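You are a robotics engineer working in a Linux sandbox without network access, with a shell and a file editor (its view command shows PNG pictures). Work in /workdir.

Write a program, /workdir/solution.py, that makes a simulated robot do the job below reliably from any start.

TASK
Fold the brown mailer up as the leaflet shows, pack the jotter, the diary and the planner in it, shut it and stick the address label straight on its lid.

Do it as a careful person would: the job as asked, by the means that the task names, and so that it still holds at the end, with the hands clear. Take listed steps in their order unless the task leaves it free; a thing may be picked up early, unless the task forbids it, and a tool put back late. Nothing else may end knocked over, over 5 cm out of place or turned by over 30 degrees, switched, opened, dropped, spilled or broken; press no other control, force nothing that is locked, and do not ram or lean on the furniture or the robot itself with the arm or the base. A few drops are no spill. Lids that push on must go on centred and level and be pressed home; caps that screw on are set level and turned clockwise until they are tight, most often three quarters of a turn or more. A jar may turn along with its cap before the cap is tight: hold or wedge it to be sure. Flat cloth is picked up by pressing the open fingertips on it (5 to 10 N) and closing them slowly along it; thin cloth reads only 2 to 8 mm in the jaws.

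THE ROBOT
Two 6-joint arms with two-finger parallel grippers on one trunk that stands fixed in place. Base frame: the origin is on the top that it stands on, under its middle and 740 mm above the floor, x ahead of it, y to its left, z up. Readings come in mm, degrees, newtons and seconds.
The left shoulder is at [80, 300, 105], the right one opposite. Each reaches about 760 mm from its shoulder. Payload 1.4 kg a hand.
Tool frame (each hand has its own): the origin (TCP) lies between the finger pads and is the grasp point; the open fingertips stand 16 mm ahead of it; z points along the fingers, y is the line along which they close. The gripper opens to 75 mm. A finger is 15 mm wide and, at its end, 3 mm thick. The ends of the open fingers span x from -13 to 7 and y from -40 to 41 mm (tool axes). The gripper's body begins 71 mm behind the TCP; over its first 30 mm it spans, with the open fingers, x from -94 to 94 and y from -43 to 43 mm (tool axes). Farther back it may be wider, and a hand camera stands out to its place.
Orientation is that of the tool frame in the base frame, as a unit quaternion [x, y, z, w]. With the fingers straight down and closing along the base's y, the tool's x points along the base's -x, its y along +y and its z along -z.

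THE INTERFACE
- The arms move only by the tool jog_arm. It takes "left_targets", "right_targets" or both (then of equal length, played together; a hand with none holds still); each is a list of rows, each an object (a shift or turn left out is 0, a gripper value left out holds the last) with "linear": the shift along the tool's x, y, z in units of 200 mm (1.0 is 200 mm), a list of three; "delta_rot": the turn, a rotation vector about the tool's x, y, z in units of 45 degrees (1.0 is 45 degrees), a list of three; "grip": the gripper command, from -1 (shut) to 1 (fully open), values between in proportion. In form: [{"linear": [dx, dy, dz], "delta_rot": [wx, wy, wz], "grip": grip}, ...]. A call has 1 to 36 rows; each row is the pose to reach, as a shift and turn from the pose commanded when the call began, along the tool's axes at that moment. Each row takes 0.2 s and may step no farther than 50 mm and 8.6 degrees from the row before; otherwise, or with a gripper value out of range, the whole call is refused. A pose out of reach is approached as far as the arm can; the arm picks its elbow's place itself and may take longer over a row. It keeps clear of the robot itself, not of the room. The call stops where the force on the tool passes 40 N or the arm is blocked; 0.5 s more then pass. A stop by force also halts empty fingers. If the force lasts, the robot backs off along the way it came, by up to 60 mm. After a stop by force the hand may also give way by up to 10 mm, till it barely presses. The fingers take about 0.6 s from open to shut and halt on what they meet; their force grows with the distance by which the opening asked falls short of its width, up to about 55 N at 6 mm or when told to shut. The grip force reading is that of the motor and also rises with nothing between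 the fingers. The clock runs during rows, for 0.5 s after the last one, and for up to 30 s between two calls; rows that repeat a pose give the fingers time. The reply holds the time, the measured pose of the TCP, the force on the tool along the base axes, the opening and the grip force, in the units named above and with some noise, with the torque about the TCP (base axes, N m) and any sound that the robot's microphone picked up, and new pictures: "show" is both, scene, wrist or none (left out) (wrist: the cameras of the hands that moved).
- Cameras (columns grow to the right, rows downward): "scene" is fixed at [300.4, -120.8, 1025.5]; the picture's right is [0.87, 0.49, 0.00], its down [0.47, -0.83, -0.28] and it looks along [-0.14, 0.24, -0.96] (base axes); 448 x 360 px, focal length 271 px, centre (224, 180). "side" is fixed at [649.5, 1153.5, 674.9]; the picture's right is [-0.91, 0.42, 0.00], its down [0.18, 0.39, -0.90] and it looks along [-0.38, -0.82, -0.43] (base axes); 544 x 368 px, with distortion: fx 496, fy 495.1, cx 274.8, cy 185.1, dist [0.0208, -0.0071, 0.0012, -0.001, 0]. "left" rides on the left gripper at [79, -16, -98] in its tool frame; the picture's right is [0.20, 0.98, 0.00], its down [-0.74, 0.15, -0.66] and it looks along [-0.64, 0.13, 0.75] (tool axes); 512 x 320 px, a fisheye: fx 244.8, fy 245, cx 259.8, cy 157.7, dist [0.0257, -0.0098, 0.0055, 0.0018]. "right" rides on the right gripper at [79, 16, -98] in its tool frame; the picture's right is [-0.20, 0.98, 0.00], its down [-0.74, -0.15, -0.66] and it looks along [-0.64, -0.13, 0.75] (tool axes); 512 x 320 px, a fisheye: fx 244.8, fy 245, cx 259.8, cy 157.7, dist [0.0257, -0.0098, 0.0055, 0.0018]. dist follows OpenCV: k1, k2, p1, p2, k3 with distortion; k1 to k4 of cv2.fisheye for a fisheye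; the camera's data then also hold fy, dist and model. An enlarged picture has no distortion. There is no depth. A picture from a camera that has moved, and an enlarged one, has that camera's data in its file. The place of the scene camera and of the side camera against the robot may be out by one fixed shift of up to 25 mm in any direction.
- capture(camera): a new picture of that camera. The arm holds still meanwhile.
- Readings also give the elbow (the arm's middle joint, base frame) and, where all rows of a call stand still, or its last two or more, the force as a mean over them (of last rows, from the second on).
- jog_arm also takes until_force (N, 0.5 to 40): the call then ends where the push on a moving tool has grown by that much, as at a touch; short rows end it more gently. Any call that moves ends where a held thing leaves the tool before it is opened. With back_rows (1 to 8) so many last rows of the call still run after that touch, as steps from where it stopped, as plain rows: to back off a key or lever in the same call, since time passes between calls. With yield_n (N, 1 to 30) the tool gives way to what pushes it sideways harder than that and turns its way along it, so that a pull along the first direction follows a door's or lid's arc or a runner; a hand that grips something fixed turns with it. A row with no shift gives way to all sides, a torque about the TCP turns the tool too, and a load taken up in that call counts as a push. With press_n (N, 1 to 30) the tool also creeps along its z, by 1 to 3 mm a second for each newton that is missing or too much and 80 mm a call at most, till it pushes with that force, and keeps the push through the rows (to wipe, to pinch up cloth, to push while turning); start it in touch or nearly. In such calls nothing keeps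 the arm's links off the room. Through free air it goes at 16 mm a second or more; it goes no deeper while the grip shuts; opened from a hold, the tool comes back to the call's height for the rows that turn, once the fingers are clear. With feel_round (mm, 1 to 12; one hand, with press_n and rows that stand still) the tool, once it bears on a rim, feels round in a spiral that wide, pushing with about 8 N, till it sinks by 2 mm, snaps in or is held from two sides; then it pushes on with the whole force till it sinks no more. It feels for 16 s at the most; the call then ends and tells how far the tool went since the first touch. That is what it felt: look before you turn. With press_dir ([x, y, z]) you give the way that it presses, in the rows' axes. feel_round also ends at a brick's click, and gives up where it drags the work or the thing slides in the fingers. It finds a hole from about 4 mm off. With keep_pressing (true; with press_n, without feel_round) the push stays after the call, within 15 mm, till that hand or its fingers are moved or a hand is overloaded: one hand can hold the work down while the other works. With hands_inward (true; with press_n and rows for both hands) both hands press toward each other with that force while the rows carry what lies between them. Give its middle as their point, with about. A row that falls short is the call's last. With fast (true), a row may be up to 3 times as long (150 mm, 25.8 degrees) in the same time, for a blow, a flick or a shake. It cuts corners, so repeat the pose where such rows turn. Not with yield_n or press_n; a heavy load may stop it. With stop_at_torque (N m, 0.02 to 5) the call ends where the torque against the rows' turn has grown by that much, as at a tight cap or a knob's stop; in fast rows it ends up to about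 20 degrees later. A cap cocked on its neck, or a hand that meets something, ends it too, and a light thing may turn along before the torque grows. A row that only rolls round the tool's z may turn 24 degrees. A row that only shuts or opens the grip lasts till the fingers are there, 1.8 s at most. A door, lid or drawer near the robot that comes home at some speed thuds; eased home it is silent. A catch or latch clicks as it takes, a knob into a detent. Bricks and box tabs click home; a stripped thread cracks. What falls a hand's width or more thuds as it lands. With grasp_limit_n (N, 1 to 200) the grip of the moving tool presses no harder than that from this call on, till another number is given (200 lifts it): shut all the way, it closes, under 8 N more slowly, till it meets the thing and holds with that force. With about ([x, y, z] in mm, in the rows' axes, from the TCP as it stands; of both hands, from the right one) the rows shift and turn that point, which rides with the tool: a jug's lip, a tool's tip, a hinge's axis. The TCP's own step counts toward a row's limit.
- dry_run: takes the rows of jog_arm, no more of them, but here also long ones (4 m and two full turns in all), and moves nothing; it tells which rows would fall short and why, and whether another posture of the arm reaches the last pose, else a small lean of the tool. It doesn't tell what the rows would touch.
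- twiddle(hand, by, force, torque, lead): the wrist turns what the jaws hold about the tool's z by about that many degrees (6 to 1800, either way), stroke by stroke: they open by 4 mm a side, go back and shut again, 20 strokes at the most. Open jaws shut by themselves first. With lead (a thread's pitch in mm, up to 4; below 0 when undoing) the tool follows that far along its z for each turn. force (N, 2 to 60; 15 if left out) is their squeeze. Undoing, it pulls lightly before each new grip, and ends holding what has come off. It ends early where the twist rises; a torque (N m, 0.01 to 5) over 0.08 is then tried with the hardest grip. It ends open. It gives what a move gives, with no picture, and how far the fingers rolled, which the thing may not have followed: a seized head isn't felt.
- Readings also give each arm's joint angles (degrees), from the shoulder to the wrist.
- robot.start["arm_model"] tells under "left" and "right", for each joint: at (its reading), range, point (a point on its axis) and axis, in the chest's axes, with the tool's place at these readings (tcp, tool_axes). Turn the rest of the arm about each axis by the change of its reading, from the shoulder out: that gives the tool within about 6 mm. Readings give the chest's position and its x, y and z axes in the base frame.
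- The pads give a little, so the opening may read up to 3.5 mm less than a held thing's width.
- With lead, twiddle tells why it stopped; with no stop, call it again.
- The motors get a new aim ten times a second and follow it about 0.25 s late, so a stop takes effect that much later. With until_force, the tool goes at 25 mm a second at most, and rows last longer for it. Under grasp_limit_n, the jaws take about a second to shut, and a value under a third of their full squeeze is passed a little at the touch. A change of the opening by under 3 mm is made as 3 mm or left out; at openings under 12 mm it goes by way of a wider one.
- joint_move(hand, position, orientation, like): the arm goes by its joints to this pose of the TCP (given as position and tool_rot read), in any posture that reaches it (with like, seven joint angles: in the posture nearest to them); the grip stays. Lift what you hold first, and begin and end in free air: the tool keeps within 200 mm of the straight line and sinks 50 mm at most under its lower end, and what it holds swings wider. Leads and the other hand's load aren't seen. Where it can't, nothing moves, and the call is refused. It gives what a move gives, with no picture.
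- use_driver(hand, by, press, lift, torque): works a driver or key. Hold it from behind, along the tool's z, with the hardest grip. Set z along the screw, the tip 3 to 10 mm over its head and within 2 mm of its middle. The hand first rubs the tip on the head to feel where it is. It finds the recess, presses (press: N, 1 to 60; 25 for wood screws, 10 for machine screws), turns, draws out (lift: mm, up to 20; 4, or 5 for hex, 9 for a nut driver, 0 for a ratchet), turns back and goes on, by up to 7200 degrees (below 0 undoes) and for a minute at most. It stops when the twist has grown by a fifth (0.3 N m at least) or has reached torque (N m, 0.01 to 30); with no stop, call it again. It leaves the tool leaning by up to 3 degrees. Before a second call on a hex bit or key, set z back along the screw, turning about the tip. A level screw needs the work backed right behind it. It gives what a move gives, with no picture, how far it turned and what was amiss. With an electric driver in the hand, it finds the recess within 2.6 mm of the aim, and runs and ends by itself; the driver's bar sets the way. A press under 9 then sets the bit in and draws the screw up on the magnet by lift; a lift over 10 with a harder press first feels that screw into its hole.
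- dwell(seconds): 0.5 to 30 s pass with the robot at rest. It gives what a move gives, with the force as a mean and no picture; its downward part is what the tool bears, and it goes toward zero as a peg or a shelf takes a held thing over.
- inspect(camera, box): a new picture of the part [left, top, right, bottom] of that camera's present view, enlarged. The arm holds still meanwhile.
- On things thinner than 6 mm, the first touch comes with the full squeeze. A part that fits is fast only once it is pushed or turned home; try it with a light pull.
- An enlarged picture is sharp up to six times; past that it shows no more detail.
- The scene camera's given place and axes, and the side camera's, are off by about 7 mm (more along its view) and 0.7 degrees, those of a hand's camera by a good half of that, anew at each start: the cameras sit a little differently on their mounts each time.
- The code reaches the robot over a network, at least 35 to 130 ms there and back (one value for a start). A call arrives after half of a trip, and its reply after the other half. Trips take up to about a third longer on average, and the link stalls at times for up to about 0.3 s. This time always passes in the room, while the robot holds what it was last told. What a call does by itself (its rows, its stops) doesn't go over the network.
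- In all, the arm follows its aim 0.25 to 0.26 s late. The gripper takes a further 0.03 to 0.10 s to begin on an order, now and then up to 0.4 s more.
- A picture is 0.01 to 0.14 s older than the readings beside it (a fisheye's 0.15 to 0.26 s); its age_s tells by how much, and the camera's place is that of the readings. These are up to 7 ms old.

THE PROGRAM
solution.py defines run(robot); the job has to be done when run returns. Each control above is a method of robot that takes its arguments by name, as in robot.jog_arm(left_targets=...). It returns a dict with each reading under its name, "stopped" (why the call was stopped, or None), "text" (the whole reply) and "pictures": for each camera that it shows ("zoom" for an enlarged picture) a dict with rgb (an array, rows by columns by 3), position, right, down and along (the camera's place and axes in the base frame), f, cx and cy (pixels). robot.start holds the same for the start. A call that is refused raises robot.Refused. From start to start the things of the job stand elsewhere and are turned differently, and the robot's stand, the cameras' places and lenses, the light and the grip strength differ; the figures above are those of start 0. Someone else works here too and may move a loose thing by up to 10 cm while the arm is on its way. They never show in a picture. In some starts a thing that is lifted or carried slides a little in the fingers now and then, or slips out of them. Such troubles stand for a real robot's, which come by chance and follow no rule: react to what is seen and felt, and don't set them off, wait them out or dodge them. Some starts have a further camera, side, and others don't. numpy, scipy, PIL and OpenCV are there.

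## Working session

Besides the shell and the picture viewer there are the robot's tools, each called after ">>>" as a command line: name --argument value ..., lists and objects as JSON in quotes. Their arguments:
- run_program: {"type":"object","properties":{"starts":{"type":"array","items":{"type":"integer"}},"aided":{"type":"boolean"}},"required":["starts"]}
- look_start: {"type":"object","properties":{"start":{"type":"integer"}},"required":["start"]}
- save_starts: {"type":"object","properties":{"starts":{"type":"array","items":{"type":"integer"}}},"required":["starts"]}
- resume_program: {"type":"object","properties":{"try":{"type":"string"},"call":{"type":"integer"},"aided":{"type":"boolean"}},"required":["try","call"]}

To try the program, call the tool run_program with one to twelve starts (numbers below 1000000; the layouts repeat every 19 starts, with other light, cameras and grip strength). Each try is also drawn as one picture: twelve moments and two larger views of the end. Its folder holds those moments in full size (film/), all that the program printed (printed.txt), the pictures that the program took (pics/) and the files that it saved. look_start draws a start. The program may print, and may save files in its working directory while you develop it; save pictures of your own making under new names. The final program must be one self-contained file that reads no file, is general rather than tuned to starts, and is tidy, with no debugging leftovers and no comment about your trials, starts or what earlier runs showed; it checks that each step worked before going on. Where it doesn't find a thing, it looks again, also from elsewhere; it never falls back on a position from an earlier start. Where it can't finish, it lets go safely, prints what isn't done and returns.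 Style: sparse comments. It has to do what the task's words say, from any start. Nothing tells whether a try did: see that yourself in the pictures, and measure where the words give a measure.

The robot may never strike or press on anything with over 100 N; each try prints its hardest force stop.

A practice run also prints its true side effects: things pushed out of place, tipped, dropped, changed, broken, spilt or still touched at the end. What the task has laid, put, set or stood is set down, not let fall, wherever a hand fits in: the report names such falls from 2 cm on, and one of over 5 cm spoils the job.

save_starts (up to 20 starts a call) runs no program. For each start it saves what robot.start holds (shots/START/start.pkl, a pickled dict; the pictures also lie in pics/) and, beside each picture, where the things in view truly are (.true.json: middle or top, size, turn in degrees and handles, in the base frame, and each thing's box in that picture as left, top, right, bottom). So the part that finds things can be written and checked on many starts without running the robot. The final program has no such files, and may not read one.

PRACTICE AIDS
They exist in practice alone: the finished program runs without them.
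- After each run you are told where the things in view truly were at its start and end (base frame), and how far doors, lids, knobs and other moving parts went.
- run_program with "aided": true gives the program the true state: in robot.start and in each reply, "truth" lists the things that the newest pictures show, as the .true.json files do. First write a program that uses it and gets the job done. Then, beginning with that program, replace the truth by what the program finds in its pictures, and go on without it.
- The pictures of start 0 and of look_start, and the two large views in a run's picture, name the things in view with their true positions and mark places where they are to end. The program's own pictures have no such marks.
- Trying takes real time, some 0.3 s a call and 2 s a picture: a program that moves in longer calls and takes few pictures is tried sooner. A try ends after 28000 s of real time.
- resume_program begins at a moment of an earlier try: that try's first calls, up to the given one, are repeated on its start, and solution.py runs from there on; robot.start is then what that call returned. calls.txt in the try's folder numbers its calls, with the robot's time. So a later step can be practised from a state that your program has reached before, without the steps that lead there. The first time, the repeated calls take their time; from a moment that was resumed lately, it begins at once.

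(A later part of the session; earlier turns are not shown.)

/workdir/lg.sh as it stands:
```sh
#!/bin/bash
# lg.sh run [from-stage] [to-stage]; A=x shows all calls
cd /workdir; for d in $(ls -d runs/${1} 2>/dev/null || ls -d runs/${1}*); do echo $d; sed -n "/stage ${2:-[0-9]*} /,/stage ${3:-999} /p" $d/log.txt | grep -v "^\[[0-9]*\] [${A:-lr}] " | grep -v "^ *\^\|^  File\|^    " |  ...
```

```bash
cd /workdir; cat src/arm.py; cat src/match.py
```

```text
class Trouble(Exception):
    pass


class Arm:
    """Poses are the true ones: the motors' readings, corrected by the offsets that the hand camera has shown."""

    SPEED = vec(1, 1, 1, 0.6, 0.6, 0.4)

    def __init__(self, rig, side):
        self.rig, self.side = rig, side
        self.kin = Kinematics(rig.start['arm_model'][side], np.array(rig.start['chest position']))
        self.offsets, self.place, self.mount = np.zeros(6), np.eye(4), np.eye(4)
        self.load, self.bears = np.zeros((0, 4)), False
        self.read(rig.start)
        self.told, self.goal = self.shown, self.T

    def read(self, reply):
        s = self.side + '_'
        if s + 'position' in reply:
            self.shown = pose(reply[s + 'position'], Rot.from_quat(reply[s + 'tool_rot']).as_matrix())
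            self.q = self.kin.inverse(self.shown)[0]
            self.opening = reply[s + 'opening']

    @property
    def T(self):
        return self.forward(self.q)

    @property
    def lag(self):
        return gap(self.T, self.goal)[0]

    def forward(self, q):
        return self.place @ self.kin.forward(q + self.offsets)

    def solve(self, G):
        """The motors' angles for a pose, and their margin to the limits (below 0: out of reach)."""
        q, stretch = self.kin.inverse(inv(self.place) @ np.asarray(G))
        q = q - self.offsets
        return q, np.minimum(stretch, np.minimum(q - self.kin.lo, self.kin.hi - q).min(-1))

    def balls(self, q=None, opening=None):
        q = self.q if q is None else q
        hand = np.vstack([hand_balls(self.side, self.opening if opening is None else opening), self.load])
        return np.concatenate([moved(self.forward(q), hand), link_balls(self.kin, q + self.offsets)], -2)

    def clearance(self, q, solids, opening=None, slim=0, alone=False):
        """The least distance from all else; the upper arm, whose place is well known, may count as slimmer."""
        balls, others = self.balls(q, opening), self.rig.columns[self.other.side]
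        balls[..., -16:-10, 3] -= slim
        others = others if alone else np.vstack([self.other.balls(), others])
        hand = moved(self.kin.forward(q), hand_balls(self.side, self.opening if opening is None else opening))
        joints, t = self.kin.skeleton(q)[..., :2, None, :], np.linspace(0, 0.6, 6)[:, None]
        upper = joints[..., 0, :, :] * (1 - t) + joints[..., 1, :, :] * t
        own = solid_gaps(self.rig.feet, np.concatenate([hand, balls[..., :-16, :]], -2)).min(-1)
        hand[..., -1, 3] += 11  # the robot keeps its camera farther from the upper arm
        own = np.minimum(own, ball_gap(hand, np.concatenate([upper, np.where(t, 43, 50) + 0 * upper[..., :1]], -1)))
        return np.minimum(np.minimum(solid_gaps(solids, balls).min(-1), own), ball_gap(balls, others) - 15)

    def follow(self, path, widths=None, hold=0, **how):
        """Plays a path of true poses."""
        q, margin = self.solve(path)
        if margin.min() < -12:
            raise Trouble(f'out of reach for the {self.side} arm')
        for _ in range(4):
            q[:, 3:] = np.clip(q, self.kin.lo + 3, self.kin.hi - 3)[:, 3:]
            near = self.forward(q)
            near[:, :3, 3] = np.array(path)[:, :3, 3]
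            q = self.solve(near)[0]
        todo = list(zip(self.kin.forward(np.clip(q, self.kin.lo + 2.5, self.kin.hi - 2.5)), widths or [None] * len(q)))
        todo += todo[-1:] * hold
        self.goal, misses = path[-1], 0
        while todo:
            todo = [(P, width) for (A, _), (B, width) in zip([(self.told, None)] + todo, todo) for P in stepped([A, B], 48, 8.3)]
            part, back = todo[:36], inv(self.told)
            rows = [{'linear': ((back @ P)[:3, 3] / 200).tolist(), 'delta_rot': (rotvec((back @ P)[:3, :3]) / 45).tolist(),
                     **jaws(width)} for P, width in part]
            reply = self.rig.call('jog_arm', **{self.side + '_targets': rows}, **how)
            why = reply['stopped'] or next((text for key, text in reply.items() if 'out of reach' in key), None)
            if not why:
                self.told, todo = part[-1][0], todo[36:]
                continue
            row = int((re.findall(r'row (\d+)', why) or [1])[0])
            self.told, todo, misses = self.shown, todo[row:], misses + 1
            if 'held thing left' in why and not self.bears:
                continue
            if reply['stopped'] or misses > 5 or np.max(gap(self.shown, part[row - 1][0])) > (15 if todo else 7):
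                self.goal = self.T
                raise Trouble(f'the {self.side} arm: {why}')

    def line(self, *goals, step=15, turn=6, width=None, hold=0, **how):
        path = stepped([self.goal, *goals], step, turn)
        self.follow(path, [width] * len(path), hold, **how)

    def back_along(self, path, most=99):
        reached = int(np.argmin([sum(gap(P, self.T)) for P in path]))
        self.follow(path[reached::-1][:most])

    def grip(self, width, hold=0, **how):
        for _ in range(3):
            if not self.rig.call('jog_arm', **{self.side + '_targets': [jaws(width)] * (1 + hold)}, **how)['stopped']:
                break
            self.told, self.goal = self.shown, self.T
        return self.opening

    def settle(self, within=1.5, times=3):
        for _ in range(times):
            d, a = gap(self.T, self.goal)
            if d < within and a < within:
                break
            self.told = self.shown
            self.follow([self.goal], hold=1)

    def route(self, q0, q1, solids, opening, berth):
        """A way through joint space that keeps its distance, by two trees grown toward each other."""
        ends = np.array([q0, q1])
        room = self.clearance(ends, solids, opening, 0.8 * berth) - 1

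        def length(a, b):
            return np.linalg.norm((a - b) * self.SPEED, axis=-1)

        def free(a, b):
            q = np.linspace(a, b, 2 + int(length(a, b) / 1.5))
            need = np.minimum(berth, (room + 0.8 * np.maximum(length(q[:, None], ends) - 2, 0)).min(-1))
            bad = self.clearance(q, solids, opening, 0.8 * berth) < need
            return q[:bad.argmax()] if bad.any() else q, not bad.any()

        way = [q0, q1] if free(q0, q1)[1] else None
        trees, random = ([[q0]], [[q1]]), self.rig.random
        for i in range(250):
            if way:
                break
            target = q0 + random.random() * (q1 - q0) + random.normal(size=6) * (8 + i / 10) / self.SPEED
            target = np.clip(target, self.kin.lo + 5, self.kin.hi - 5)
            branches = []
            for tree in trees[::1 if i % 2 else -1]:
                branch = tree[length(np.array([b[-1] for b in tree]), target).argmin()]
                part, reached = free(branch[-1], target)
                if len(part) < 3 and not reached:
                    break
                target = part[-1]
                tree.append(branch + [target])
                branches.append(tree[-1])
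            if len(branches) == 2 and reached:
                way = trees[0][-1] + trees[1][-1][-2::-1]
        if not way:
            return self.route(q0, q1, solids, opening, berth - 11) if berth > 11 else None
        for _ in range(3 if len(way) > 2 else 0):
            fine = np.vstack([np.linspace(a, b, 3, endpoint=False) for a, b in zip(way, way[1:])] + [way[-1]])[::-1]
            way, i = [fine[0]], 0
            while i < len(fine) - 1:
                i = next((j for j in range(len(fine) - 1, i + 1, -1) if free(fine[i], fine[j])[1]), i + 1)
                way.append(fine[i])
        return way if np.allclose(way[0], q0) else way[::-1]

    def travel(self, G, width=None):
        q1, margin = self.solve(G)
        if margin < 0:
            raise Trouble(f'out of reach for the {self.side} arm')
        if width is not None and abs(width - self.opening) > 4:
            self.grip(width)
        for berth in (25, 25, 38):
            self.told = self.shown
            way = self.route(self.q, q1, self.rig.solids(), self.opening, berth)
            if not way:
                continue
            path = [self.T]
            for a, b in zip(way, way[1:]):
                n = 2 + int(np.abs((b - a) * self.SPEED).max() / 2.5)
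                path += list(self.forward(a + (b - a) * np.sin(np.linspace(0, math.pi / 2, n)[1:, None]) ** 2))
            try:
                self.follow(path[1:])
                return self.settle(2.5, 2)
            except Trouble:
                self.back_along(path, 12)
        raise Trouble(f'no free way for the {self.side} arm')

    def eased(self, G, margin=7):
        """The pose, leaned outward about the TCP as far as the wrist needs."""
        for _ in range(3):
            over = self.solve(G)[0][3] - self.kin.hi[3] + margin
            if over > 0:
                across = unit(np.cross(G[:3, 3] - self.kin.foot, EZ))
                G = pose(G[:3, 3], rot(across, 0.8 * over) @ G[:3, :3])
        return G

    def withdraw(self, distance=50, width=None):
        self.line(self.eased(self.goal @ pose((0, 0, -distance))), width=width)


def jaws(width):
    return {} if width is None else {'grip': float(np.clip(width / 37.5 - 1, -1, 1))}


def stepped(poses, step, turn):
    path = []
    for A, B in zip(poses, poses[1:]):
        d, a = gap(A, B)
        n = max(1, math.ceil(d / step), math.ceil(a / turn))
        path += [blend(A, B, (i + 1) / n) for i in range(n)]
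    return path


class Rig:
    def __init__(self, robot):
        self.robot, self.start, self.random, self.heard = robot, robot.start, np.random.default_rng(0), ''
        self.left, self.right = self.arms = Arm(self, 'left'), Arm(self, 'right')
        self.left.other, self.right.other = self.right, self.left
        self.columns = {a.side: np.array([(*a.kin.foot[:2], z, 60) for z in (20, 60, 100)]) for a in self.arms}
        self.feet = [block(pose(a.kin.foot), (-37, 37), (-105, 105), 0, 64) for a in self.arms]

    def call(self, name, **arguments):
        try:
            reply = getattr(self.robot, name)(**arguments)
        except self.robot.Refused as refusal:
            reply = {**self.robot.dwell(seconds=0.5), 'stopped': str(refusal)}
        self.heard += reply.get('heard') or ''
        for arm in self.arms:
            arm.read(reply)
            if f'({arm.side} hand)' in (reply.get('stopped') or ''):
                arm.told = arm.shown
        return reply
BOOK = vec(54, 85, 16)
BOOK_BALLS = np.array([(x, y, 8, 12) for x in (-17, 17) for y in (-32, 0, 32)], float)
COVERS = {'jotter': (-0.35, 0.32), 'diary': (0.36, 0.30), 'planner': (0.35, -0.23)}
SPINE = (0.1, -0.4)
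LABEL = (-40, 40, -29, 29)
FEEDER = (-103, 14, -59, 59)


def match(view, image, plane, inner, outer, reach, yaws, step, holes):
    """The pose in the plane at which the image is highest in the inner rectangle over the rest of the outer ones."""
    def grid(half):
        t = np.arange(-math.ceil(half / step), math.ceil(half / step) + 1) * float(step)
        return np.stack([*np.meshgrid(t, t, indexing='ij'), np.zeros((len(t), len(t)))], -1)

    def cover(P, x0, x1, y0, y1):
        depth = np.minimum(np.minimum(P[..., 0] - x0, x1 - P[..., 0]), np.minimum(P[..., 1] - y0, y1 - P[..., 1]))
        return np.clip(depth / step + 0.5, 0, 1).astype(np.float32)

    def mean(mask):
        visible = cv2.matchTemplate(seen, mask, cv2.TM_CCORR)
        return cv2.matchTemplate(values, mask, cv2.TM_CCORR) / np.maximum(visible, 1), visible / mask.sum()

    near, places = grid(1.3 * np.abs(outer).max()), grid(reach)
    uv = view.project(apply(plane, grid(near.max() + places.max())))
    seen = view.sample(view.clear, uv)
    values = cv2.morphologyEx(view.sample(np.float32(image), uv), cv2.MORPH_CLOSE, np.ones((int(holes / step) | 1,) * 2)) * seen
    best = -9, None
    for yaw in yaws:
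        P = near @ rot(EZ, yaw)
        mask = cover(P, *inner)
        (high, a), (low, b) = mean(mask), mean(np.max([cover(P, *r) for r in outer], 0) - mask)
        score = np.where((a > 0.65) & (b > 0.4), high - low, -9)
        at = np.unravel_index(score.argmax(), score.shape)
        if score[at] > best[0]:
            best = score[at], plane @ flat_pose(*places[at][:2], yaw)
    return best


def likeness(view, tint):
    along = view.tint @ np.float32(unit(tint))
    across = np.abs(view.tint @ np.float32(unit(tint)[::-1] * (1, -1)))
    return np.clip(np.minimum((along - 0.18) / 0.12, (0.45 * along - across) / 0.05), 0, 1)


def spot_book(view, name, near, reach, least, others=()):
    """The book's pose within reach of the given one, or None."""
    covers, purple, top = [likeness(view, COVERS[name])], likeness(view, SPINE), pose((0, 0, 13))
    if name == 'diary':  # its orange is stronger than the card's, by how much depends on the light; in glare it is redder
        glare = cv2.medianBlur(covers[0] * np.clip(view.red / 0.04 - 1.5, 0, 1), 5)
        covers = [np.maximum(covers[0] * np.clip((view.tint[..., 0] - floor) / 0.08, 0, 1), glare) for floor in (0.24, 0.4)]
    spine = 0.7 * purple
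    for T in others:
        corners = view.project(apply(T @ top, [(-30, -46, 0), (30, -46, 0), (30, 46, 0), (-30, 46, 0)]))
        cv2.fillConvexPoly(spine, np.clip(corners, -5e3, 5e3).astype(np.int32), 0)
    T = near @ top
    for reach, yaws, step in ((reach, range(0, 180, 10), 4), (8, range(-10, 11, 2), 1.5)):
        score, T = max((match(view, np.maximum(cover, spine), T, (-27, 27, -43, 43), [(-35, 35, -51, 51)], reach, yaws, step, 30)
                        for cover in covers), key=lambda found: found[0])
        spot_book.score = score
        if score < 0.3:
            return None
    face = view.project(apply(T, [(x, y, 0) for x in range(-24, 25, 3) for y in range(-45, 46, 3)]))
    spineless = name == 'diary' and view.sample(purple, face).mean() < 0.025 and view.sample(view.clear, face).mean() > 0.85
    spot_book.score = score * (-1 if spineless else 1)
    return T @ inv(top) if score > least and not spineless else None


def spot_label(view, near, reach, turn, outer, contrast):
    """The white label, on its feeder or on whatever else is darker."""
    T = near
    for reach, yaws, step in ((reach, range(-turn, turn + 1, 6), 4), (8, range(-6, 7), 1)):
        score, T = match(view, view.light, T, LABEL, outer + [(-46, 46, -35, 35)], reach, yaws, step, 10)
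        spot_label.score = score
        if score < contrast:
            return None
        outer = []
    return T
```

View /workdir/runs/086_start146/film.png

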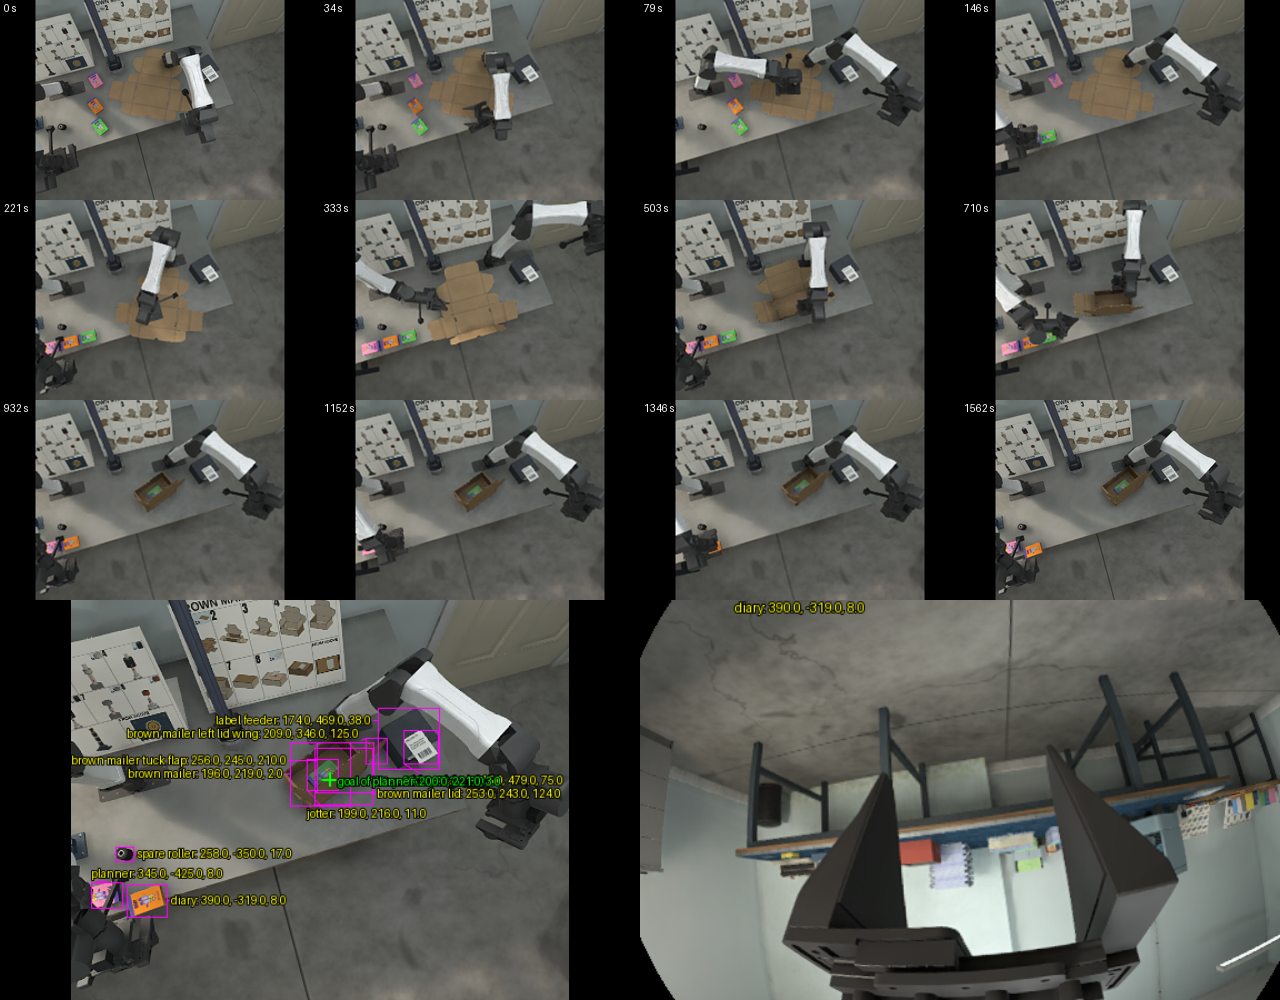

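```bash
cd /workdir; awk '/^\[28[6-9]\]|^\[29[0-9]\]|^\[32[2-9]\]|^\[33[0-3]\]|^\[34[0-9]\]|^\[36[0-9]\]/' runs/086_start146/log.txt | cut -c1-260
```

```text
[286] r 782.9 [501, -271, 190] e [1, -1, 0] 0 F [-1, 0, -1] o 74.8 
[287] r 787.1 [350, -228, 77] e [0, 0, -2] 0 F [-2, -2, -1] o 74.8 
[288] # sight jotter 0.8004204 [1.5, 0.0] (3,-1,0) -180 t0,0
[289] r 788.1 [351, -228, 65] e [-1, 0, 1] 0 F [0, 0, 2] o 74.8 
[290] r 790.4 [351, -228, 20] e [0, 0, 1] 0 F [-1, 0, 1] o 74.8 
[291] r 791.8 [351, -228, 20] e [0, 0, 1] 0 F [-2, -1, 0] o 53.0 
[292] r 798.6 [267, 77, 104] e [-3, -1, 0] 0 F [-1, -2, -1] o 53.0 
[293] r 799.6 [270, 78, 105] e [0, 0, 1] 0 F [-1, -3, -3] o 53.0 
[294] # in place 87.287865 18.802313 79.4
[295] r 806.5 [355, -227, 21] e [3, 1, 2] 1 F [0, 0, 1] o 53.0 
[296] r 807.5 [355, -227, 21] e [3, 1, 2] 1 F [0, 0, 0] o 68.0 
[297] r 809.2 [355, -227, 105] e [3, 1, 1] 1 F [-1, -1, -2] o 68.0 
[298] r 813.5 [500, -268, 191] e [0, 2, 1] 1 F [-4, 0, -3] o 68.0 
[299] # look 300 was (272,81,0) -155 t0,0 is (244,155,1) -154 t-0,-1 b=90 | m6 err (0,1,-1) -0 t0,1 
[322] r 858.5 [350, -304, 65] e [-1, -1, 1] 0 F [0, 0, 1] o 75.0 
[323] r 860.6 [350, -304, 19] e [-1, -1, 0] 0 F [0, 0, 2] o 75.0 
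[324] r 862.1 [350, -304, 19] e [-1, 0, 0] 0 F [2, 0, 4] o 53.2 
[325] r 870.1 [184, 132, 104] e [-48, -35, 0] 2 F [2, 4, 2] o 53.2 
[326] r 871.9 [230, 167, 104] e [-3, 0, 0] 1 F [-2, -4, -3] o 53.2 
[327] r 873.0 [232, 167, 104] e [-1, 0, 0] 0 F [-2, -4, -2] o 53.2 
[328] # in place 9.885115 9.486458 0.8
[329] r 881.0 [336, -263, 71] e [-15, 40, 52] 2 F [0, 0, 1] o 53.0 
[330] r 882.8 [352, -304, 21] e [1, -1, 2] 0 F [0, 0, 1] o 53.0 
[331] r 883.8 [352, -304, 20] e [1, -1, 1] 0 F [-1, 0, 0] o 68.0 
[332] r 885.6 [352, -303, 105] e [1, 0, 1] 0 F [-3, 0, -2] o 68.0 
[333] r 890.4 [499, -269, 190] e [-1, 1, 0] 1 F [5, 1, 2] o 68.0 
[340] r 898.2 [352, -320, 65] e [-1, 0, 1] 0 F [1, 1, 1] o 75.0 
[341] r 900.4 [352, -320, 19] e [-1, 0, 0] 0 F [0, 0, 2] o 75.0 
[342] r 901.9 [352, -320, 19] e [-1, 0, 0] 0 F [-3, -1, 0] o 53.0 
[343] r 910.0 [173, 122, 103] e [-55, -20, -1] 7 F [1, 5, 2] o 53.0 
[344] r 911.6 [224, 140, 104] e [-4, -1, 0] 0 F [-1, -3, -2] o 53.0 
[345] r 912.6 [227, 142, 103] e [-1, 1, -1] 0 F [0, -3, -3] o 53.0 
[346] r 913.6 [229, 141, 103] e [1, -1, -1] 0 F [0, 3, 0] o 53.0 
[347] r 914.6 [228, 142, 105] e [0, 0, 1] 0 F [2, 6, 2] o 53.0 
[348] # in place 46.457603 11.7222 34.0
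[349] r 922.7 [345, -291, 68] e [-8, 29, 49] 2 F [-2, 0, -1] o 53.0 
[360] r 939.6 [356, -319, 64] e [-1, 0, 0] 0 F [-1, 1, 1] o 75.0 
[361] r 942.0 [356, -319, 19] e [-1, 0, 0] 0 F [0, 0, 1] o 75.0 
[362] r 943.5 [356, -319, 19] e [-1, 0, 0] 0 F [-1, 0, 0] o 53.0 
[363] r 951.4 [167, 121, 104] e [-49, -51, 0] 3 F [-2, -6, -2] o 53.0 
[364] r 953.4 [214, 171, 105] e [-3, -2, 1] 0 F [-2, -4, -3] o 53.0 
[365] r 954.4 [217, 172, 104] e [0, 0, 0] 0 F [-1, -3, -1] o 53.0 
[366] # in place 10.361205 9.969239 0.8
[367] r 962.5 [331, -265, 72] e [-26, 53, 53] 3 F [-3, 0, -1] o 53.0 
[368] r 964.5 [361, -317, 20] e [4, 1, 1] 0 F [0, 0, 2] o 53.0 
[369] r 965.8 [360, -317, 20] e [3, 1, 1] 0 F [0, 0, 1] o 68.0 
```

```bash
cd /workdir; N=200 W=200 ./lg.sh 086_start146 4 18 | head -60; cat fp.py
```

```text
runs/086_start146
[129] stage 4 raise_back 23:14:00
[131] look (350,151,70) 0 t-20,-7 f=83 fe-=-14 o+=4 | m4 err (-0,-1,1) -0 
[149] look (281,119,0) -10 f=85 fe-=-10 | m5 err (-1,-1,-0) -0 
[149] stage 5 hold_for[-1] 23:15:05
[153] in place 7.78 7.67 0.9
[158] look (273,146,0) 5 f=86 fe-=-10 b=86 l=-2 | m5 err (-0,-0,-0) -0 
[158] stage 6 fold_ear[-1, 'back'] 23:15:13
[166] look (274,154,1) 5 t-1,-0 f=86 fe-=-11 b=71 l=-2 be-=95 | m4 err (-1,0,-1) -0 t1,0 
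[166] ear 26.95
[166] stage 7 fold_ear[-1, 'front'] 23:15:44
[173] look (274,154,1) 5 f=86 fe-=98 b=71 be-=95 | m4 err (-1,-0,-1) -0 
[173] ear 1.94
[173] stage 8 raise_flap[-1] 23:16:12
[181] look (275,145,1) 5 t-0,-1 f=86 fe-=97 b=71 l=-2 | m4 err (-1,0,-1) -0 t0,1 
[181] flap 3.61 12.20
[181] stage 9 right_back[-1] 23:16:36
[183] look (275,145,2) 6 t-1,-1 f=86 fe-=97 b=71 l=-2 | m4 err (-1,0,-2) -1 t1,1 
[191] look (264,153,0) -34 f=85 fe-=97 b=87 | m7 err (0,-0,-0) -0 f=-4
[194] stage 10 roll_side[-1] 23:17:03
[195] look (263,153,0) -34 f=90 fe-=97 b=85 | m6 err (0,-0,-0) -0 
[203] ! 561.5 [218, 71, 28] e [-2, 3, 9] 2 F [1, -2, 17] o 9.4 {'heard': 'click, click'}
[210] look (264,157,0) -34 f=90 b=88 | m5 err (-0,-1,-0) -0 
[210] stage 11 hold_for[1] 23:17:39
[214] in place 4.77 4.73 0.2
[223] look (274,162,1) 169 f=90 b=88 | m5 err (1,1,-1) -0 
[223] stage 12 fold_ear[1, 'back'] 23:17:55
[231] look (275,161,0) 169 t0,1 f=89 b=89 | m6 err (1,0,-0) -1 t-0,-1 
[231] ear 3.08
[231] stage 13 fold_ear[1, 'front'] 23:18:25
[238] look (278,160,0) 170 t0,1 f=89 fe+=100 b=89 | m5 err (1,0,-0) -0 t-0,-1 
[238] ear 20.83
[238] stage 14 raise_flap[1] 23:18:48
[246] look (291,160,2) -177 t0,3 f=88 fe+=100 b=88 | m5 err (2,1,-2) -1 t0,-3 l=4
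[246] flap 5.38 17.96
[246] stage 15 right_back[1] 23:19:13
[248] look (272,148,0) 170 f=89 fe+=100 b=88 | m5 err (0,-0,-0) -0 
[253] look (272,147,0) 170 f=90 b=90 o+=45 w+=14 | m5 err (1,0,-0) -0 
[258] stage 16 roll_side[1] 23:19:26
[259] look (270,148,0) 170 f=90 b=90 o+=45 w+=14 | m6 err (1,0,-0) 0 
[266] ! 744.7 [247, 67, 31] e [7, 11, 12] 4 F [-1, 2, 17] o 10.4 {'heard': 'click, click'}
[273] look (281,158,0) 173 f=90 b=89 l=-3 | m8 err (0,1,-0) -0 
[273] stage 17 set_for_packing 23:19:59
[276] in place 8.58 8.50 0.1
[284] stage 18 pack['jotter', 0] 23:20:09
"""fp.py RUN from to [cols] [width]: the pictures of a final run between these calls"""
import sys,glob,os
import numpy as np,cv2
from PIL import Image
d='/workdir/runs/'+sys.argv[1]; a,b=int(sys.argv[2]),int(sys.argv[3]); cols=int(sys.argv[4]) if len(sys.argv)>4 else 4; W=int(sys.argv[5]) if len(sys.argv)>5 else 320
calls=[l.split() for l in open(d+'/calls.txt') if l[0].isdigit()]
fs=sorted([f for f in glob.glob(d+'/pics/*.png') if not os.path.basename(f).startswith('000')],key=lambda z:int(os.path.basename(z).split('_')[0]))
cs=[c for c in calls if c[3] in('inspect','capture')]
ims=[]
for c,f in zip(cs,fs[len(fs)-len(cs):]):
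    if a<=int(c[0])<=b:
        im=np.array(Image.open(f).convert('RGB')); im=cv2.resize(im,(W,int(W*im.shape[0]/im.shape[1])),interpolation=cv2.INTER_AREA)
        cv2.putText(im,f'{c[0]} {c[1]}',(4,14),0,0.45,(255,255,0),1); ims.append(im)
h=max(i.shape[0] for i in ims); out=np.zeros((h*((len(ims)+cols-1)//cols),W*cols,3),'u1')
for k,i in enumerate(ims): out[k//cols*h:k//cols*h+i.shape[0],k%cols*W:k%cols*W+W]=i
Image.fromarray(out).save('/workdir/v/a.png'); print(len(ims),out.shape)
```

```bash
cd /workdir; awk '/^\[24[7-9]\]|^\[25[0-9]\]|^\[26[0-9]\]|^\[27[0-9]\]|^\[28[0-5]\]/' runs/086_start146/log.txt | cut -c1-220; cat src/dev2.py | sed -n 1,145p
```

```text
[247] l 705.5 [225, 225, 47] e [-1, -1, 0] 1 F [-3, -1, 16] o 2.0 
[248] # look 249 was (275,150,0) 170 t0,0 is (272,148,0) 170 t-0,-0 f=89 fe+=100 fe-=90 b=88 be-=90 o-=90 t-=82 i-=97 | m5 err (0,-0,-0) -0 t0,0 
[249] r 710.0 [331, -44, 155] e [0, -2, -1] 0 F [3, 1, 2] o 0.0 
[250] r 713.2 [295, 4, 138] e [2, -1, 0] 1 F [2, 0, 0] o 0.0 
[251] r 715.2 [339, -44, 153] e [0, -1, -1] 0 F [1, 0, 0] o 0.0 
[252] l 716.3 [228, 224, 44] e [3, -1, -2] 1 F [0, -1, 0] o 30.0 
[253] # look 254 was (271,148,0) 170 t0,0 is (272,147,0) 170 t0,-0 f=90 fe-=90 b=90 be-=90 o-=90 t-=82 i-=97 o+=45 w+=14 | m5 err (1,0,-0) -0 t-0,0 
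[254] l 717.5 [228, 223, 44] e [3, -2, -2] 1 F [-1, 1, 0] o 30.0 
[255] l 718.5 [226, 224, 46] e [1, -1, 0] 0 F [-1, 1, -1] o 30.0 
[256] l 719.6 [225, 225, 46] e [0, 0, 0] 0 F [1, -1, -1] o 30.0 
[257] l 720.6 [225, 225, 47] e [0, 0, 0] 0 F [1, -1, 0] o 2.2 
[258] l 721.4 [225, 225, 46] e [0, 0, 2] 0 F [-1, 0, 6] o 2.2 
[258] #### stage 16 roll_side[1] 23:19:26
[259] # look 260 was (271,147,0) 170 t0,0 is (270,148,0) 170 t0,-0 f=90 fe-=90 b=90 be-=90 o-=90 t-=82 i-=97 o+=45 w+=14 | m6 err (1,0,-0) 0 t-0,0 
[260] r 727.1 [221, -43, 68] e [0, -1, 0] 0 F [1, 0, 0] o 0.0 
[261] r 730.1 [237, 35, 94] e [-1, -18, -19] 6 F [-1, -8, -3] o 0.0 
[262] r 732.6 [235, 28, 73] e [1, -9, -10] 3 F [0, -6, 2] o 52.4 
[263] r 739.9 [247, 70, 46] e [7, 13, 9] 4 F [1, 4, 13] o 12.4 
[264] r 740.7 [247, 68, 46] e [6, 12, 9] 4 F [1, 5, 14] o 10.0 
[265] r 742.1 [247, 68, 46] e [6, 11, 9] 4 F [0, 1, 11] o 10.4 
[266] ! 744.7 [247, 67, 31] e [7, 11, 12] 4 F [-1, 2, 17] o 10.4 {'heard': 'click, click'}
[267] r 745.7 [245, 64, 25] e [4, 7, 5] 2 F [-1, 0, 3] o 20.4 
[268] r 747.5 [238, 56, 106] e [-3, 0, -1] 1 F [-2, -4, -1] o 20.4 
[269] l 748.7 [224, 225, 44] e [-1, 1, 0] 1 F [2, 0, 2] o 51.6 
[270] l 750.1 [227, 245, 95] e [-1, 0, 0] 1 F [-2, -1, -3] o 51.6 
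[271] r 757.8 [501, -269, 195] e [1, 1, 5] 0 F [-2, 0, 0] o 20.4 
[272] r 758.8 [500, -270, 189] e [0, 0, -1] 0 F [2, 1, 2] o 20.4 
[273] # look 274 was (270,148,0) 170 t0,0 is (281,158,0) 173 t-0,-0 f=90 fe-=90 b=89 l=-3 be-=90 o-=90 t-=82 i-=97 o+=89 t+=83 | m8 err (0,1,-0) -0 t0,0 
[273] #### stage 17 set_for_packing 23:19:59
[274] l 760.4 [228, 246, 95] e [0, 1, 0] 0 F [-1, -1, -1] o 28.8 
[275] l 761.8 [231, 247, 101] e [-1, -1, 1] 0 F [2, 0, 2] o 28.8 
[276] # in place 8.588643 8.501723 0.1
[277] l 763.9 [230, 232, 48] e [0, -1, 1] 0 F [0, 0, 2] o 28.8 
[278] l 764.9 [230, 233, 47] e [0, -1, 0] 0 F [0, 0, 0] o 2.2 
[279] l 767.7 [190, 119, 47] e [-1, 0, 0] 1 F [0, 2, -1] o 2.2 
[280] l 768.7 [190, 118, 47] e [-1, 0, 0] 0 F [0, 0, 0] o 21.2 
[281] l 770.1 [184, 130, 99] e [-1, 0, -1] 0 F [-1, -1, -1] o 21.2 
[282] l 778.6 [482, 491, 210] e [12, -49, 20] 7 F [-5, -2, -4] o 21.2 
[283] l 780.2 [469, 540, 193] e [-1, 0, 3] 1 F [2, -1, 1] o 21.2 
[284] l 781.2 [470, 540, 190] e [0, 0, 0] 0 F [-1, -1, 1] o 21.2 
[284] #### stage 18 pack['jotter', 0] 23:20:09
[285] # look 286 was (275,80,0) -155 t0,0 is (272,82,0) -155 t0,-0 f=90 fe+=90 b=89 l=-3 be+=90 o+=90 t+=83 i+=96 w+=80 | m7 err (-0,1,-0) -0 t-0,0 
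import base64, traceback
TRUE_NAMES = {'front wall': 'front', 'back wall': 'back', 'lid': 'lid', 'tuck': 'tuck', 'lid tuck': 'tuck', 'tuck flap': 'tuck'}
for _w, _s in (('right', '+'), ('left', '-')):
    for _a, _b in (('front ear', 'front ear'), ('back ear', 'back ear'), ('outer wall', 'outer'), ('wall top', 'top'), ('inner wall', 'inner'), ('lid wing', 'wing')):
        TRUE_NAMES[f'{_w} {_a}'] = _b + _s


def true_state(truth, M0, folds0):
    folds, lines, centre, yaw = dict(folds0), [], None, None
    for t in truth:
        n = t['name']
        if n == 'brown mailer':
            centre, yaw = np.array(t['centre']), t['yaw'] - 90
        elif n.startswith('brown mailer') and 'now' in t:
            k = TRUE_NAMES.get(n[13:]) or ('tuck' if 'tuck' in n else 'lid')
            folds[k] = t['now']
            lines.append((k, np.array(t['pivot']), np.array(t['axis'])))

    seen = [l[0] for l in lines]
    hidden = sorted({PANELS[k][0] for k in seen} | {PANELS[PANELS[k][0]][0] for k in seen if PANELS[k][0] != 'base'} - {'base'})
    hidden = [k for k in hidden if k not in seen and k != 'base']
    start = np.array([folds.get(k, 0.0) for k in hidden])

    def make(p):
        folds.update(zip(hidden, start + p[6:]))
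        return pose(p[:3], from_rotvec(p[3:6]) @ M0[:3, :3])

    def errors(p):
        M = make(p)
        P = panel_poses(M, folds)
        out = [0.01 * (p[:3] - M0[:3, 3]), 0.01 * p[3:6], 0.03 * p[6:]]
        if centre is not None:
            out.append(apply(M, (0, 0, 1.5)) - centre)
        for k, pivot, axis in lines:
            parent, point, a, _ = PANELS[k]
            a = P[parent][:3, :3] @ a
            out += [np.cross(apply(P[parent], (*point, 1.5)) - pivot, a), 80 * (a - axis)]
        return np.concatenate(out)
    fit = least_squares(errors, np.r_[M0[:3, 3], np.full(3 + len(hidden), 0.01)], loss='soft_l1')
    return make(fit.x), folds, seen + hidden



def brief(folds, names=None):
    return ' '.join(f"{''.join(w[0] for w in k.split())}{k[-1] if k[-1] in '+-' else ''}={v:.0f}".replace('t=', 'tk=') for k, v in folds.items() if abs(v) > 2 and (names is None or k in names))


def where(M):
    tilt = rotvec(level(M)[:3, :3].T @ M[:3, :3])
    return f'({M[0, 3]:.0f},{M[1, 3]:.0f},{M[2, 3]:.0f}) {wrap(yaw_of(M)):.0f} t{tilt[0]:.0f},{tilt[1]:.0f}'


class DevJob(Job):
    def __init__(self, robot):
        self.say, self.shots, self.gauge = robot.say, [], np.eye(4)
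        super().__init__(robot)

    def note(self, *a):
        self.say('#', *a)

    def call(self, name, **kw):
        r = super().call(name, **kw)
        if r.get('truth'):
            self.truth = r['truth']
        if name in ('jog_arm', 'joint_move'):
            extra = {k[:20]: str(v)[:90] for k, v in r.items() if not k.startswith(('left_', 'right_', 'stops so', 'stopped in', 'chest', 'text', 'truth', 'pictures', 'clock', 'left joints', 'right joints')) and v}
            for h in self.arms:
                if h.side + '_targets' in kw or kw.get('hand') == h.side:
                    self.say('!' if extra else h.side[0], r['clock'], np.round(h.T[:3, 3]).astype(int), 'e', np.round(h.T[:3, 3] - h.goal[:3, 3]).astype(int), round(gap(h.T, h.goal)[1]), 'F', np.round(r.get(h.side + '_contact_force', (0, 0, 0))).astype(int), 'o', h.opening, extra or '')
        return r

    def thing(self, name):
        return next((t for t in getattr(self, 'truth', ()) if t['name'] == name), None)

    def survey(self):
        super().survey()
        t = self.thing('brown mailer')
        if t:
            self.gauge = self.M @ inv(flat_pose(*t['centre'][:2], t['yaw'] - 90))
        self.note('gauge', where(self.gauge))

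    def book_error(self, name, T):
        t = self.thing(name)
        return t and T is not None and where(inv(self.gauge @ flat_pose(*t['centre'][:2], t['yaw'])) @ T)

    def label_error(self):
        t = self.thing('address label')
        return t and where(inv(self.gauge @ flat_pose(*t['centre'][:2], t['yaw'] - 90, 75)) @ self.label)

    def look(self, *free, **kw):
        before = self.M, dict(self.folds)
        super().look(*free, **kw)
        if not hasattr(self, 'truth') or not self.thing('brown mailer'):
            return self.note('look', self.robot.n + OFFSET + 1, 'is', where(self.M), misfit(self.view, self.M, self.folds) * 100)
        M, folds, names = true_state(self.truth, inv(self.gauge) @ self.M, self.folds)
        M, view = self.gauge @ M, self.view
        off = {k: self.folds.get(k, 0) - folds[k] for k in names if k in self.creases and 'ear' not in k and abs(self.folds.get(k, 0) - folds[k]) > 4}
        self.note('look', self.robot.n + OFFSET + 1, 'was', where(before[0]), 'is', where(M), brief(folds, names), f'| m{misfit(self.view, self.M, self.folds) * 100:.0f} err', where(inv(M) @ self.M), brief(off))
        self.shots.append(dict(n=self.robot.n + OFFSET + 1, stage=self.stage, T=view.T, clear=np.packbits(view.clear > .5), grey=self.eyes.grey['scene'], before=before, M=M, folds=dict(folds), names=names, free=free, tilted=kw.get('tilted'), got=(self.M, dict(self.folds))))

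    KEEP = ('offsets', 'place', 'mount', 'told', 'goal', 'load', 'bears', 'shown', 'q', 'opening')

    def state(self):
        own = {k: v for k, v in self.__dict__.items() if k not in ('robot', 'start', 'left', 'right', 'arms', 'eyes', 'say', 'view', 'shots', 'reply', 'truth', 'feet')}
        return pickle.dumps((own, [{k: getattr(a, k) for k in self.KEEP} for a in self.arms], self.eyes.scene_fix))

    def restore(self, data):
        own, arms, self.eyes.scene_fix = pickle.loads(data)
        self.__dict__.update(own)
        for a, d in zip(self.arms, arms):
            a.__dict__.update(d)


def run(robot):
    rec = Recorder(robot)
    saved, job = {}, None
    if RESUME:
        rec.start = pickle.loads(base64.b64decode(FIRST))
        for p in rec.start['pictures'].values():
            p['rgb'] = cv2.imdecode(p['rgb'], 1)
    try:
        job = DevJob(rec)
        if RESUME:
            job.restore(base64.b64decode(RESUME))
        for i, (step, *args) in enumerate(sum(job.plan().values(), [])):
            if i < BEGIN:
                continue
            saved[i] = (rec.n + OFFSET, job.state())
            if i >= END:
                break
            job.stage = step.__name__ + str([a for a in args if not isinstance(a, Arm)] or '')
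            rec.say('#### stage', i, job.stage, time.strftime('%H:%M:%S'))
            job.attempt(step, *args)
        else:
            saved[i + 1] = (rec.n + OFFSET, job.state())
    except Exception:
        rec.say('#', traceback.format_exc()[-500:], time.strftime('%H:%M:%S'))
        print('EXC')
        for arm in job.arms[::-1]:
            job.free(arm)
    finally:
        first = {k: v for k, v in rec.start.items() if k != 'truth'}
        first['pictures'] = {c: {**p, 'rgb': cv2.imencode('.jpg', np.asarray(p['rgb']))[1]} for c, p in first['pictures'].items()}
        pickle.dump((saved, first, job.shots if job else []), open('ck.pkl', 'wb'))
        rec.close()
```

```bash
cd /workdir; python3 fp.py 086_start146 272 300 3 420
```

```text
7 (1011, 1260, 3)
```

View /workdir/v/a.png

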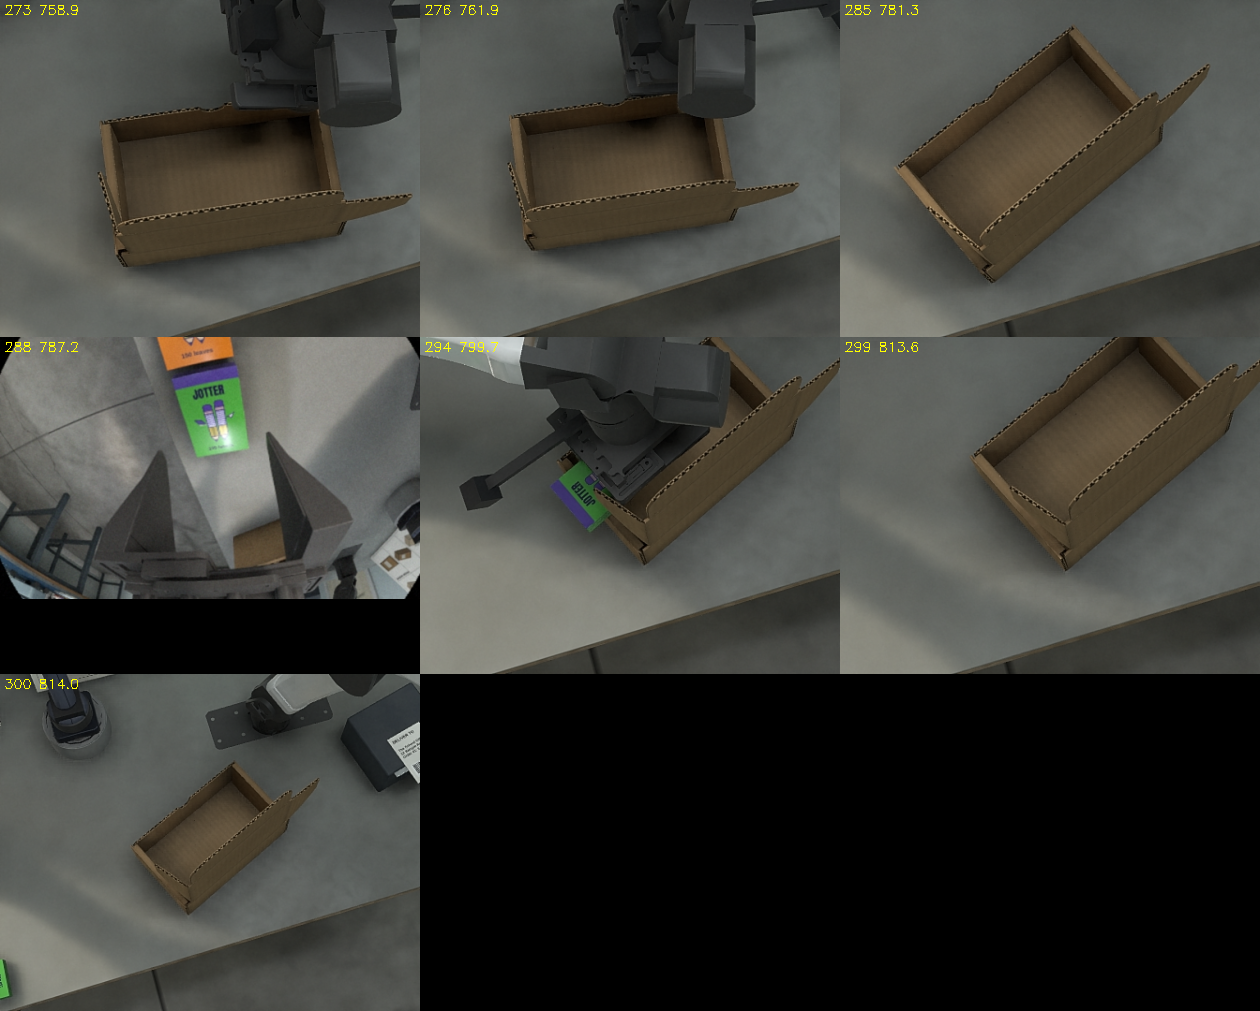

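```bash
cd /workdir; for d in runs/08[56]_* runs/081_*; do awk -v d=${d#runs/} 'BEGIN{printf "%s ", d} /#### stage/{s=$4; k=0} {if(match($0,/look.* is .*\|/)){ t=substr($0,RSTART,RLENGTH); w=""; if(match(t,/w\+=-?[0-9]+/)) w=w" "substr(t,RSTART,RLENGTH); if(match(t,/w-=-?[0-9]+/)) w=w" "substr(t,RSTART,RLENGTH); if(s>=9&&s<=18&&w!=""&&w!=last) printf "[%s:%s]", s, w; last=w}} (s==16||s==10)&&/^\[[0-9]+\] r /{k++; if(k<=3&&k>1){match($0,/e \[[^]]*\]/); printf " %s%s", s, substr($0,RSTART+1,RLENGTH-1)}} END{print ""}' $d/log.txt; done | sed 's/, /,/g' | cut -c1-200
```

```text
085_start104  10 [0,-1,0] 10 [-2,-2,-3] 16 [0,-1,-2] 16 [3,5,10]
085_start107  10 [-1,0,1] 10 [-3,-2,-2] 16 [-1,-4,-3] 16 [0,-4,0]
085_start118  10 [1,2,0] 10 [-1,1,-2] 16 [0,-1,-1] 16 [1,5,8]
085_start125  10 [0,0,-1] 10 [-4,-2,-3] 16 [0,2,1] 16 [2,-3,-5]
085_start126  10 [-1,-2,-1] 10 [-3,-2,-4] 16 [1,-3,-3] 16 [3,5,8]
085_start128  10 [0,-1,0] 10 [-2,-2,-3][11: w-=3][14: w-=3] 16 [0,-3,-1] 16 [1,3,8][18: w-=2]
085_start131  10 [0,-2,-2] 10 [0,1,1] 16 [-1,-3,-1] 16 [0,3,8]
085_start135  10 [-1,-3,-1] 10 [0,0,0] 16 [-1,-2,-2] 16 [0,-1,1]
085_start57  10 [1,-2,3] 10 [-1,1,-1] 16 [-1,-1,-1] 16 [-1,-3,-3]
085_start61  10 [1,0,0] 10 [-2,-1,-3] 16 [0,-3,-1] 16 [2,3,9]
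085_start63  10 [-1,-2,-1] 10 [-3,-1,-3] 16 [-1,-6,-6] 16 [-2,-1,-1]
085_start72  10 [0,0,-1] 10 [-3,0,-4] 16 [0,-4,-2] 16 [1,2,6]
086_start140  10 [1,-1,0] 10 [-1,-3,-4] 16 [-1,-3,-3] 16 [2,4,8]
086_start141  10 [0,0,-1] 10 [-3,-3,-4] 16 [-2,-2,-3] 16 [0,3,9]
086_start142  10 [2,2,0] 10 [0,0,1] 16 [0,-4,-3] 16 [1,-1,1]
086_start143  10 [-1,-1,0] 10 [-3,-3,-4] 16 [-1,-2,-3] 16 [2,4,7]
086_start144  10 [-2,-1,0] 10 [-4,-2,-1] 16 [5,1,7] 16 [3,0,2]
086_start146  10 [-1,-1,-1] 10 [-3,-2,-4][15: w+=14] 16 [-1,-18,-19] 16 [1,-9,-10][18: w+=80]
086_start148  10 [-2,-2,2] 10 [-1,0,0] 16 [0,-2,-1] 16 [3,4,9]
086_start149  10 [0,-1,-1] 10 [-2,0,-4] 16 [-2,-4,-1] 16 [-1,-3,0]
086_start151  10 [0,0,0] 10 [-2,-1,-3][11: w-=6][14: w-=6] 16 [0,-3,-2] 16 [2,4,10][16: w-=6]
086_start153  10 [1,0,0] 10 [-2,-1,-2] 16 [-1,-3,-1] 16 [1,4,8]
086_start155  10 [2,0,-1] 10 [0,0,0] 16 [-1,-2,-2] 16 [1,2,7]
086_start57  10 [-1,0,2] 10 [0,0,-1] 16 [-1,1,0] 16 [0,-3,-2]
081_start38  10 [-2,-2,-1] 10 [0,0,0] 16 [0,-3,-1] 16 [2,3,10]
081_start40  10 [0,-1,0] 10 [-1,-3,-4] 16 [0,-5,-5] 16 [0,-1,-2]
081_start41  10 [-1,-1,-1] 10 [-3,-2,-3] 16 [0,0,2] 16 [1,-3,0]
081_start43  10 [1,-2,-2] 10 [-1,1,0] 16 [-2,-3,-1] 16 [0,6,9]
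081_start45  10 [0,-1,1] 10 [-2,-2,-2] 16 [0,-3,-2] 16 [1,0,2]
081_start46  10 [-1,-1,-2] 10 [-1,0,-1] 16 [0,-4,-3] 16 [1,1,6]
081_start47 
081_start48  10 [2,2,2] 10 [-1,0,0][11: w-=3][15: w-=3] 16 [-2,-3,-1] 16 [0,1,6]
081_start50  10 [-2,-2,0] 10 [0,1,0] 16 [0,-4,-2] 16 [2,2,8]
081_start51  10 [-1,-1,0] 10 [-2,-3,-3] 16 [0,-2,-2] 16 [2,3,7]
081_start52  10 [0,0,0] 10 [-3,-1,-3] 16 [-1,-3,0] 16 [-1,-2,2]
081_start56  10 [1,1,1] 10 [0,-1,-1][11: w-=5] 16 [0,-2,-1] 16 [2,3,8][16: w-=5]
```

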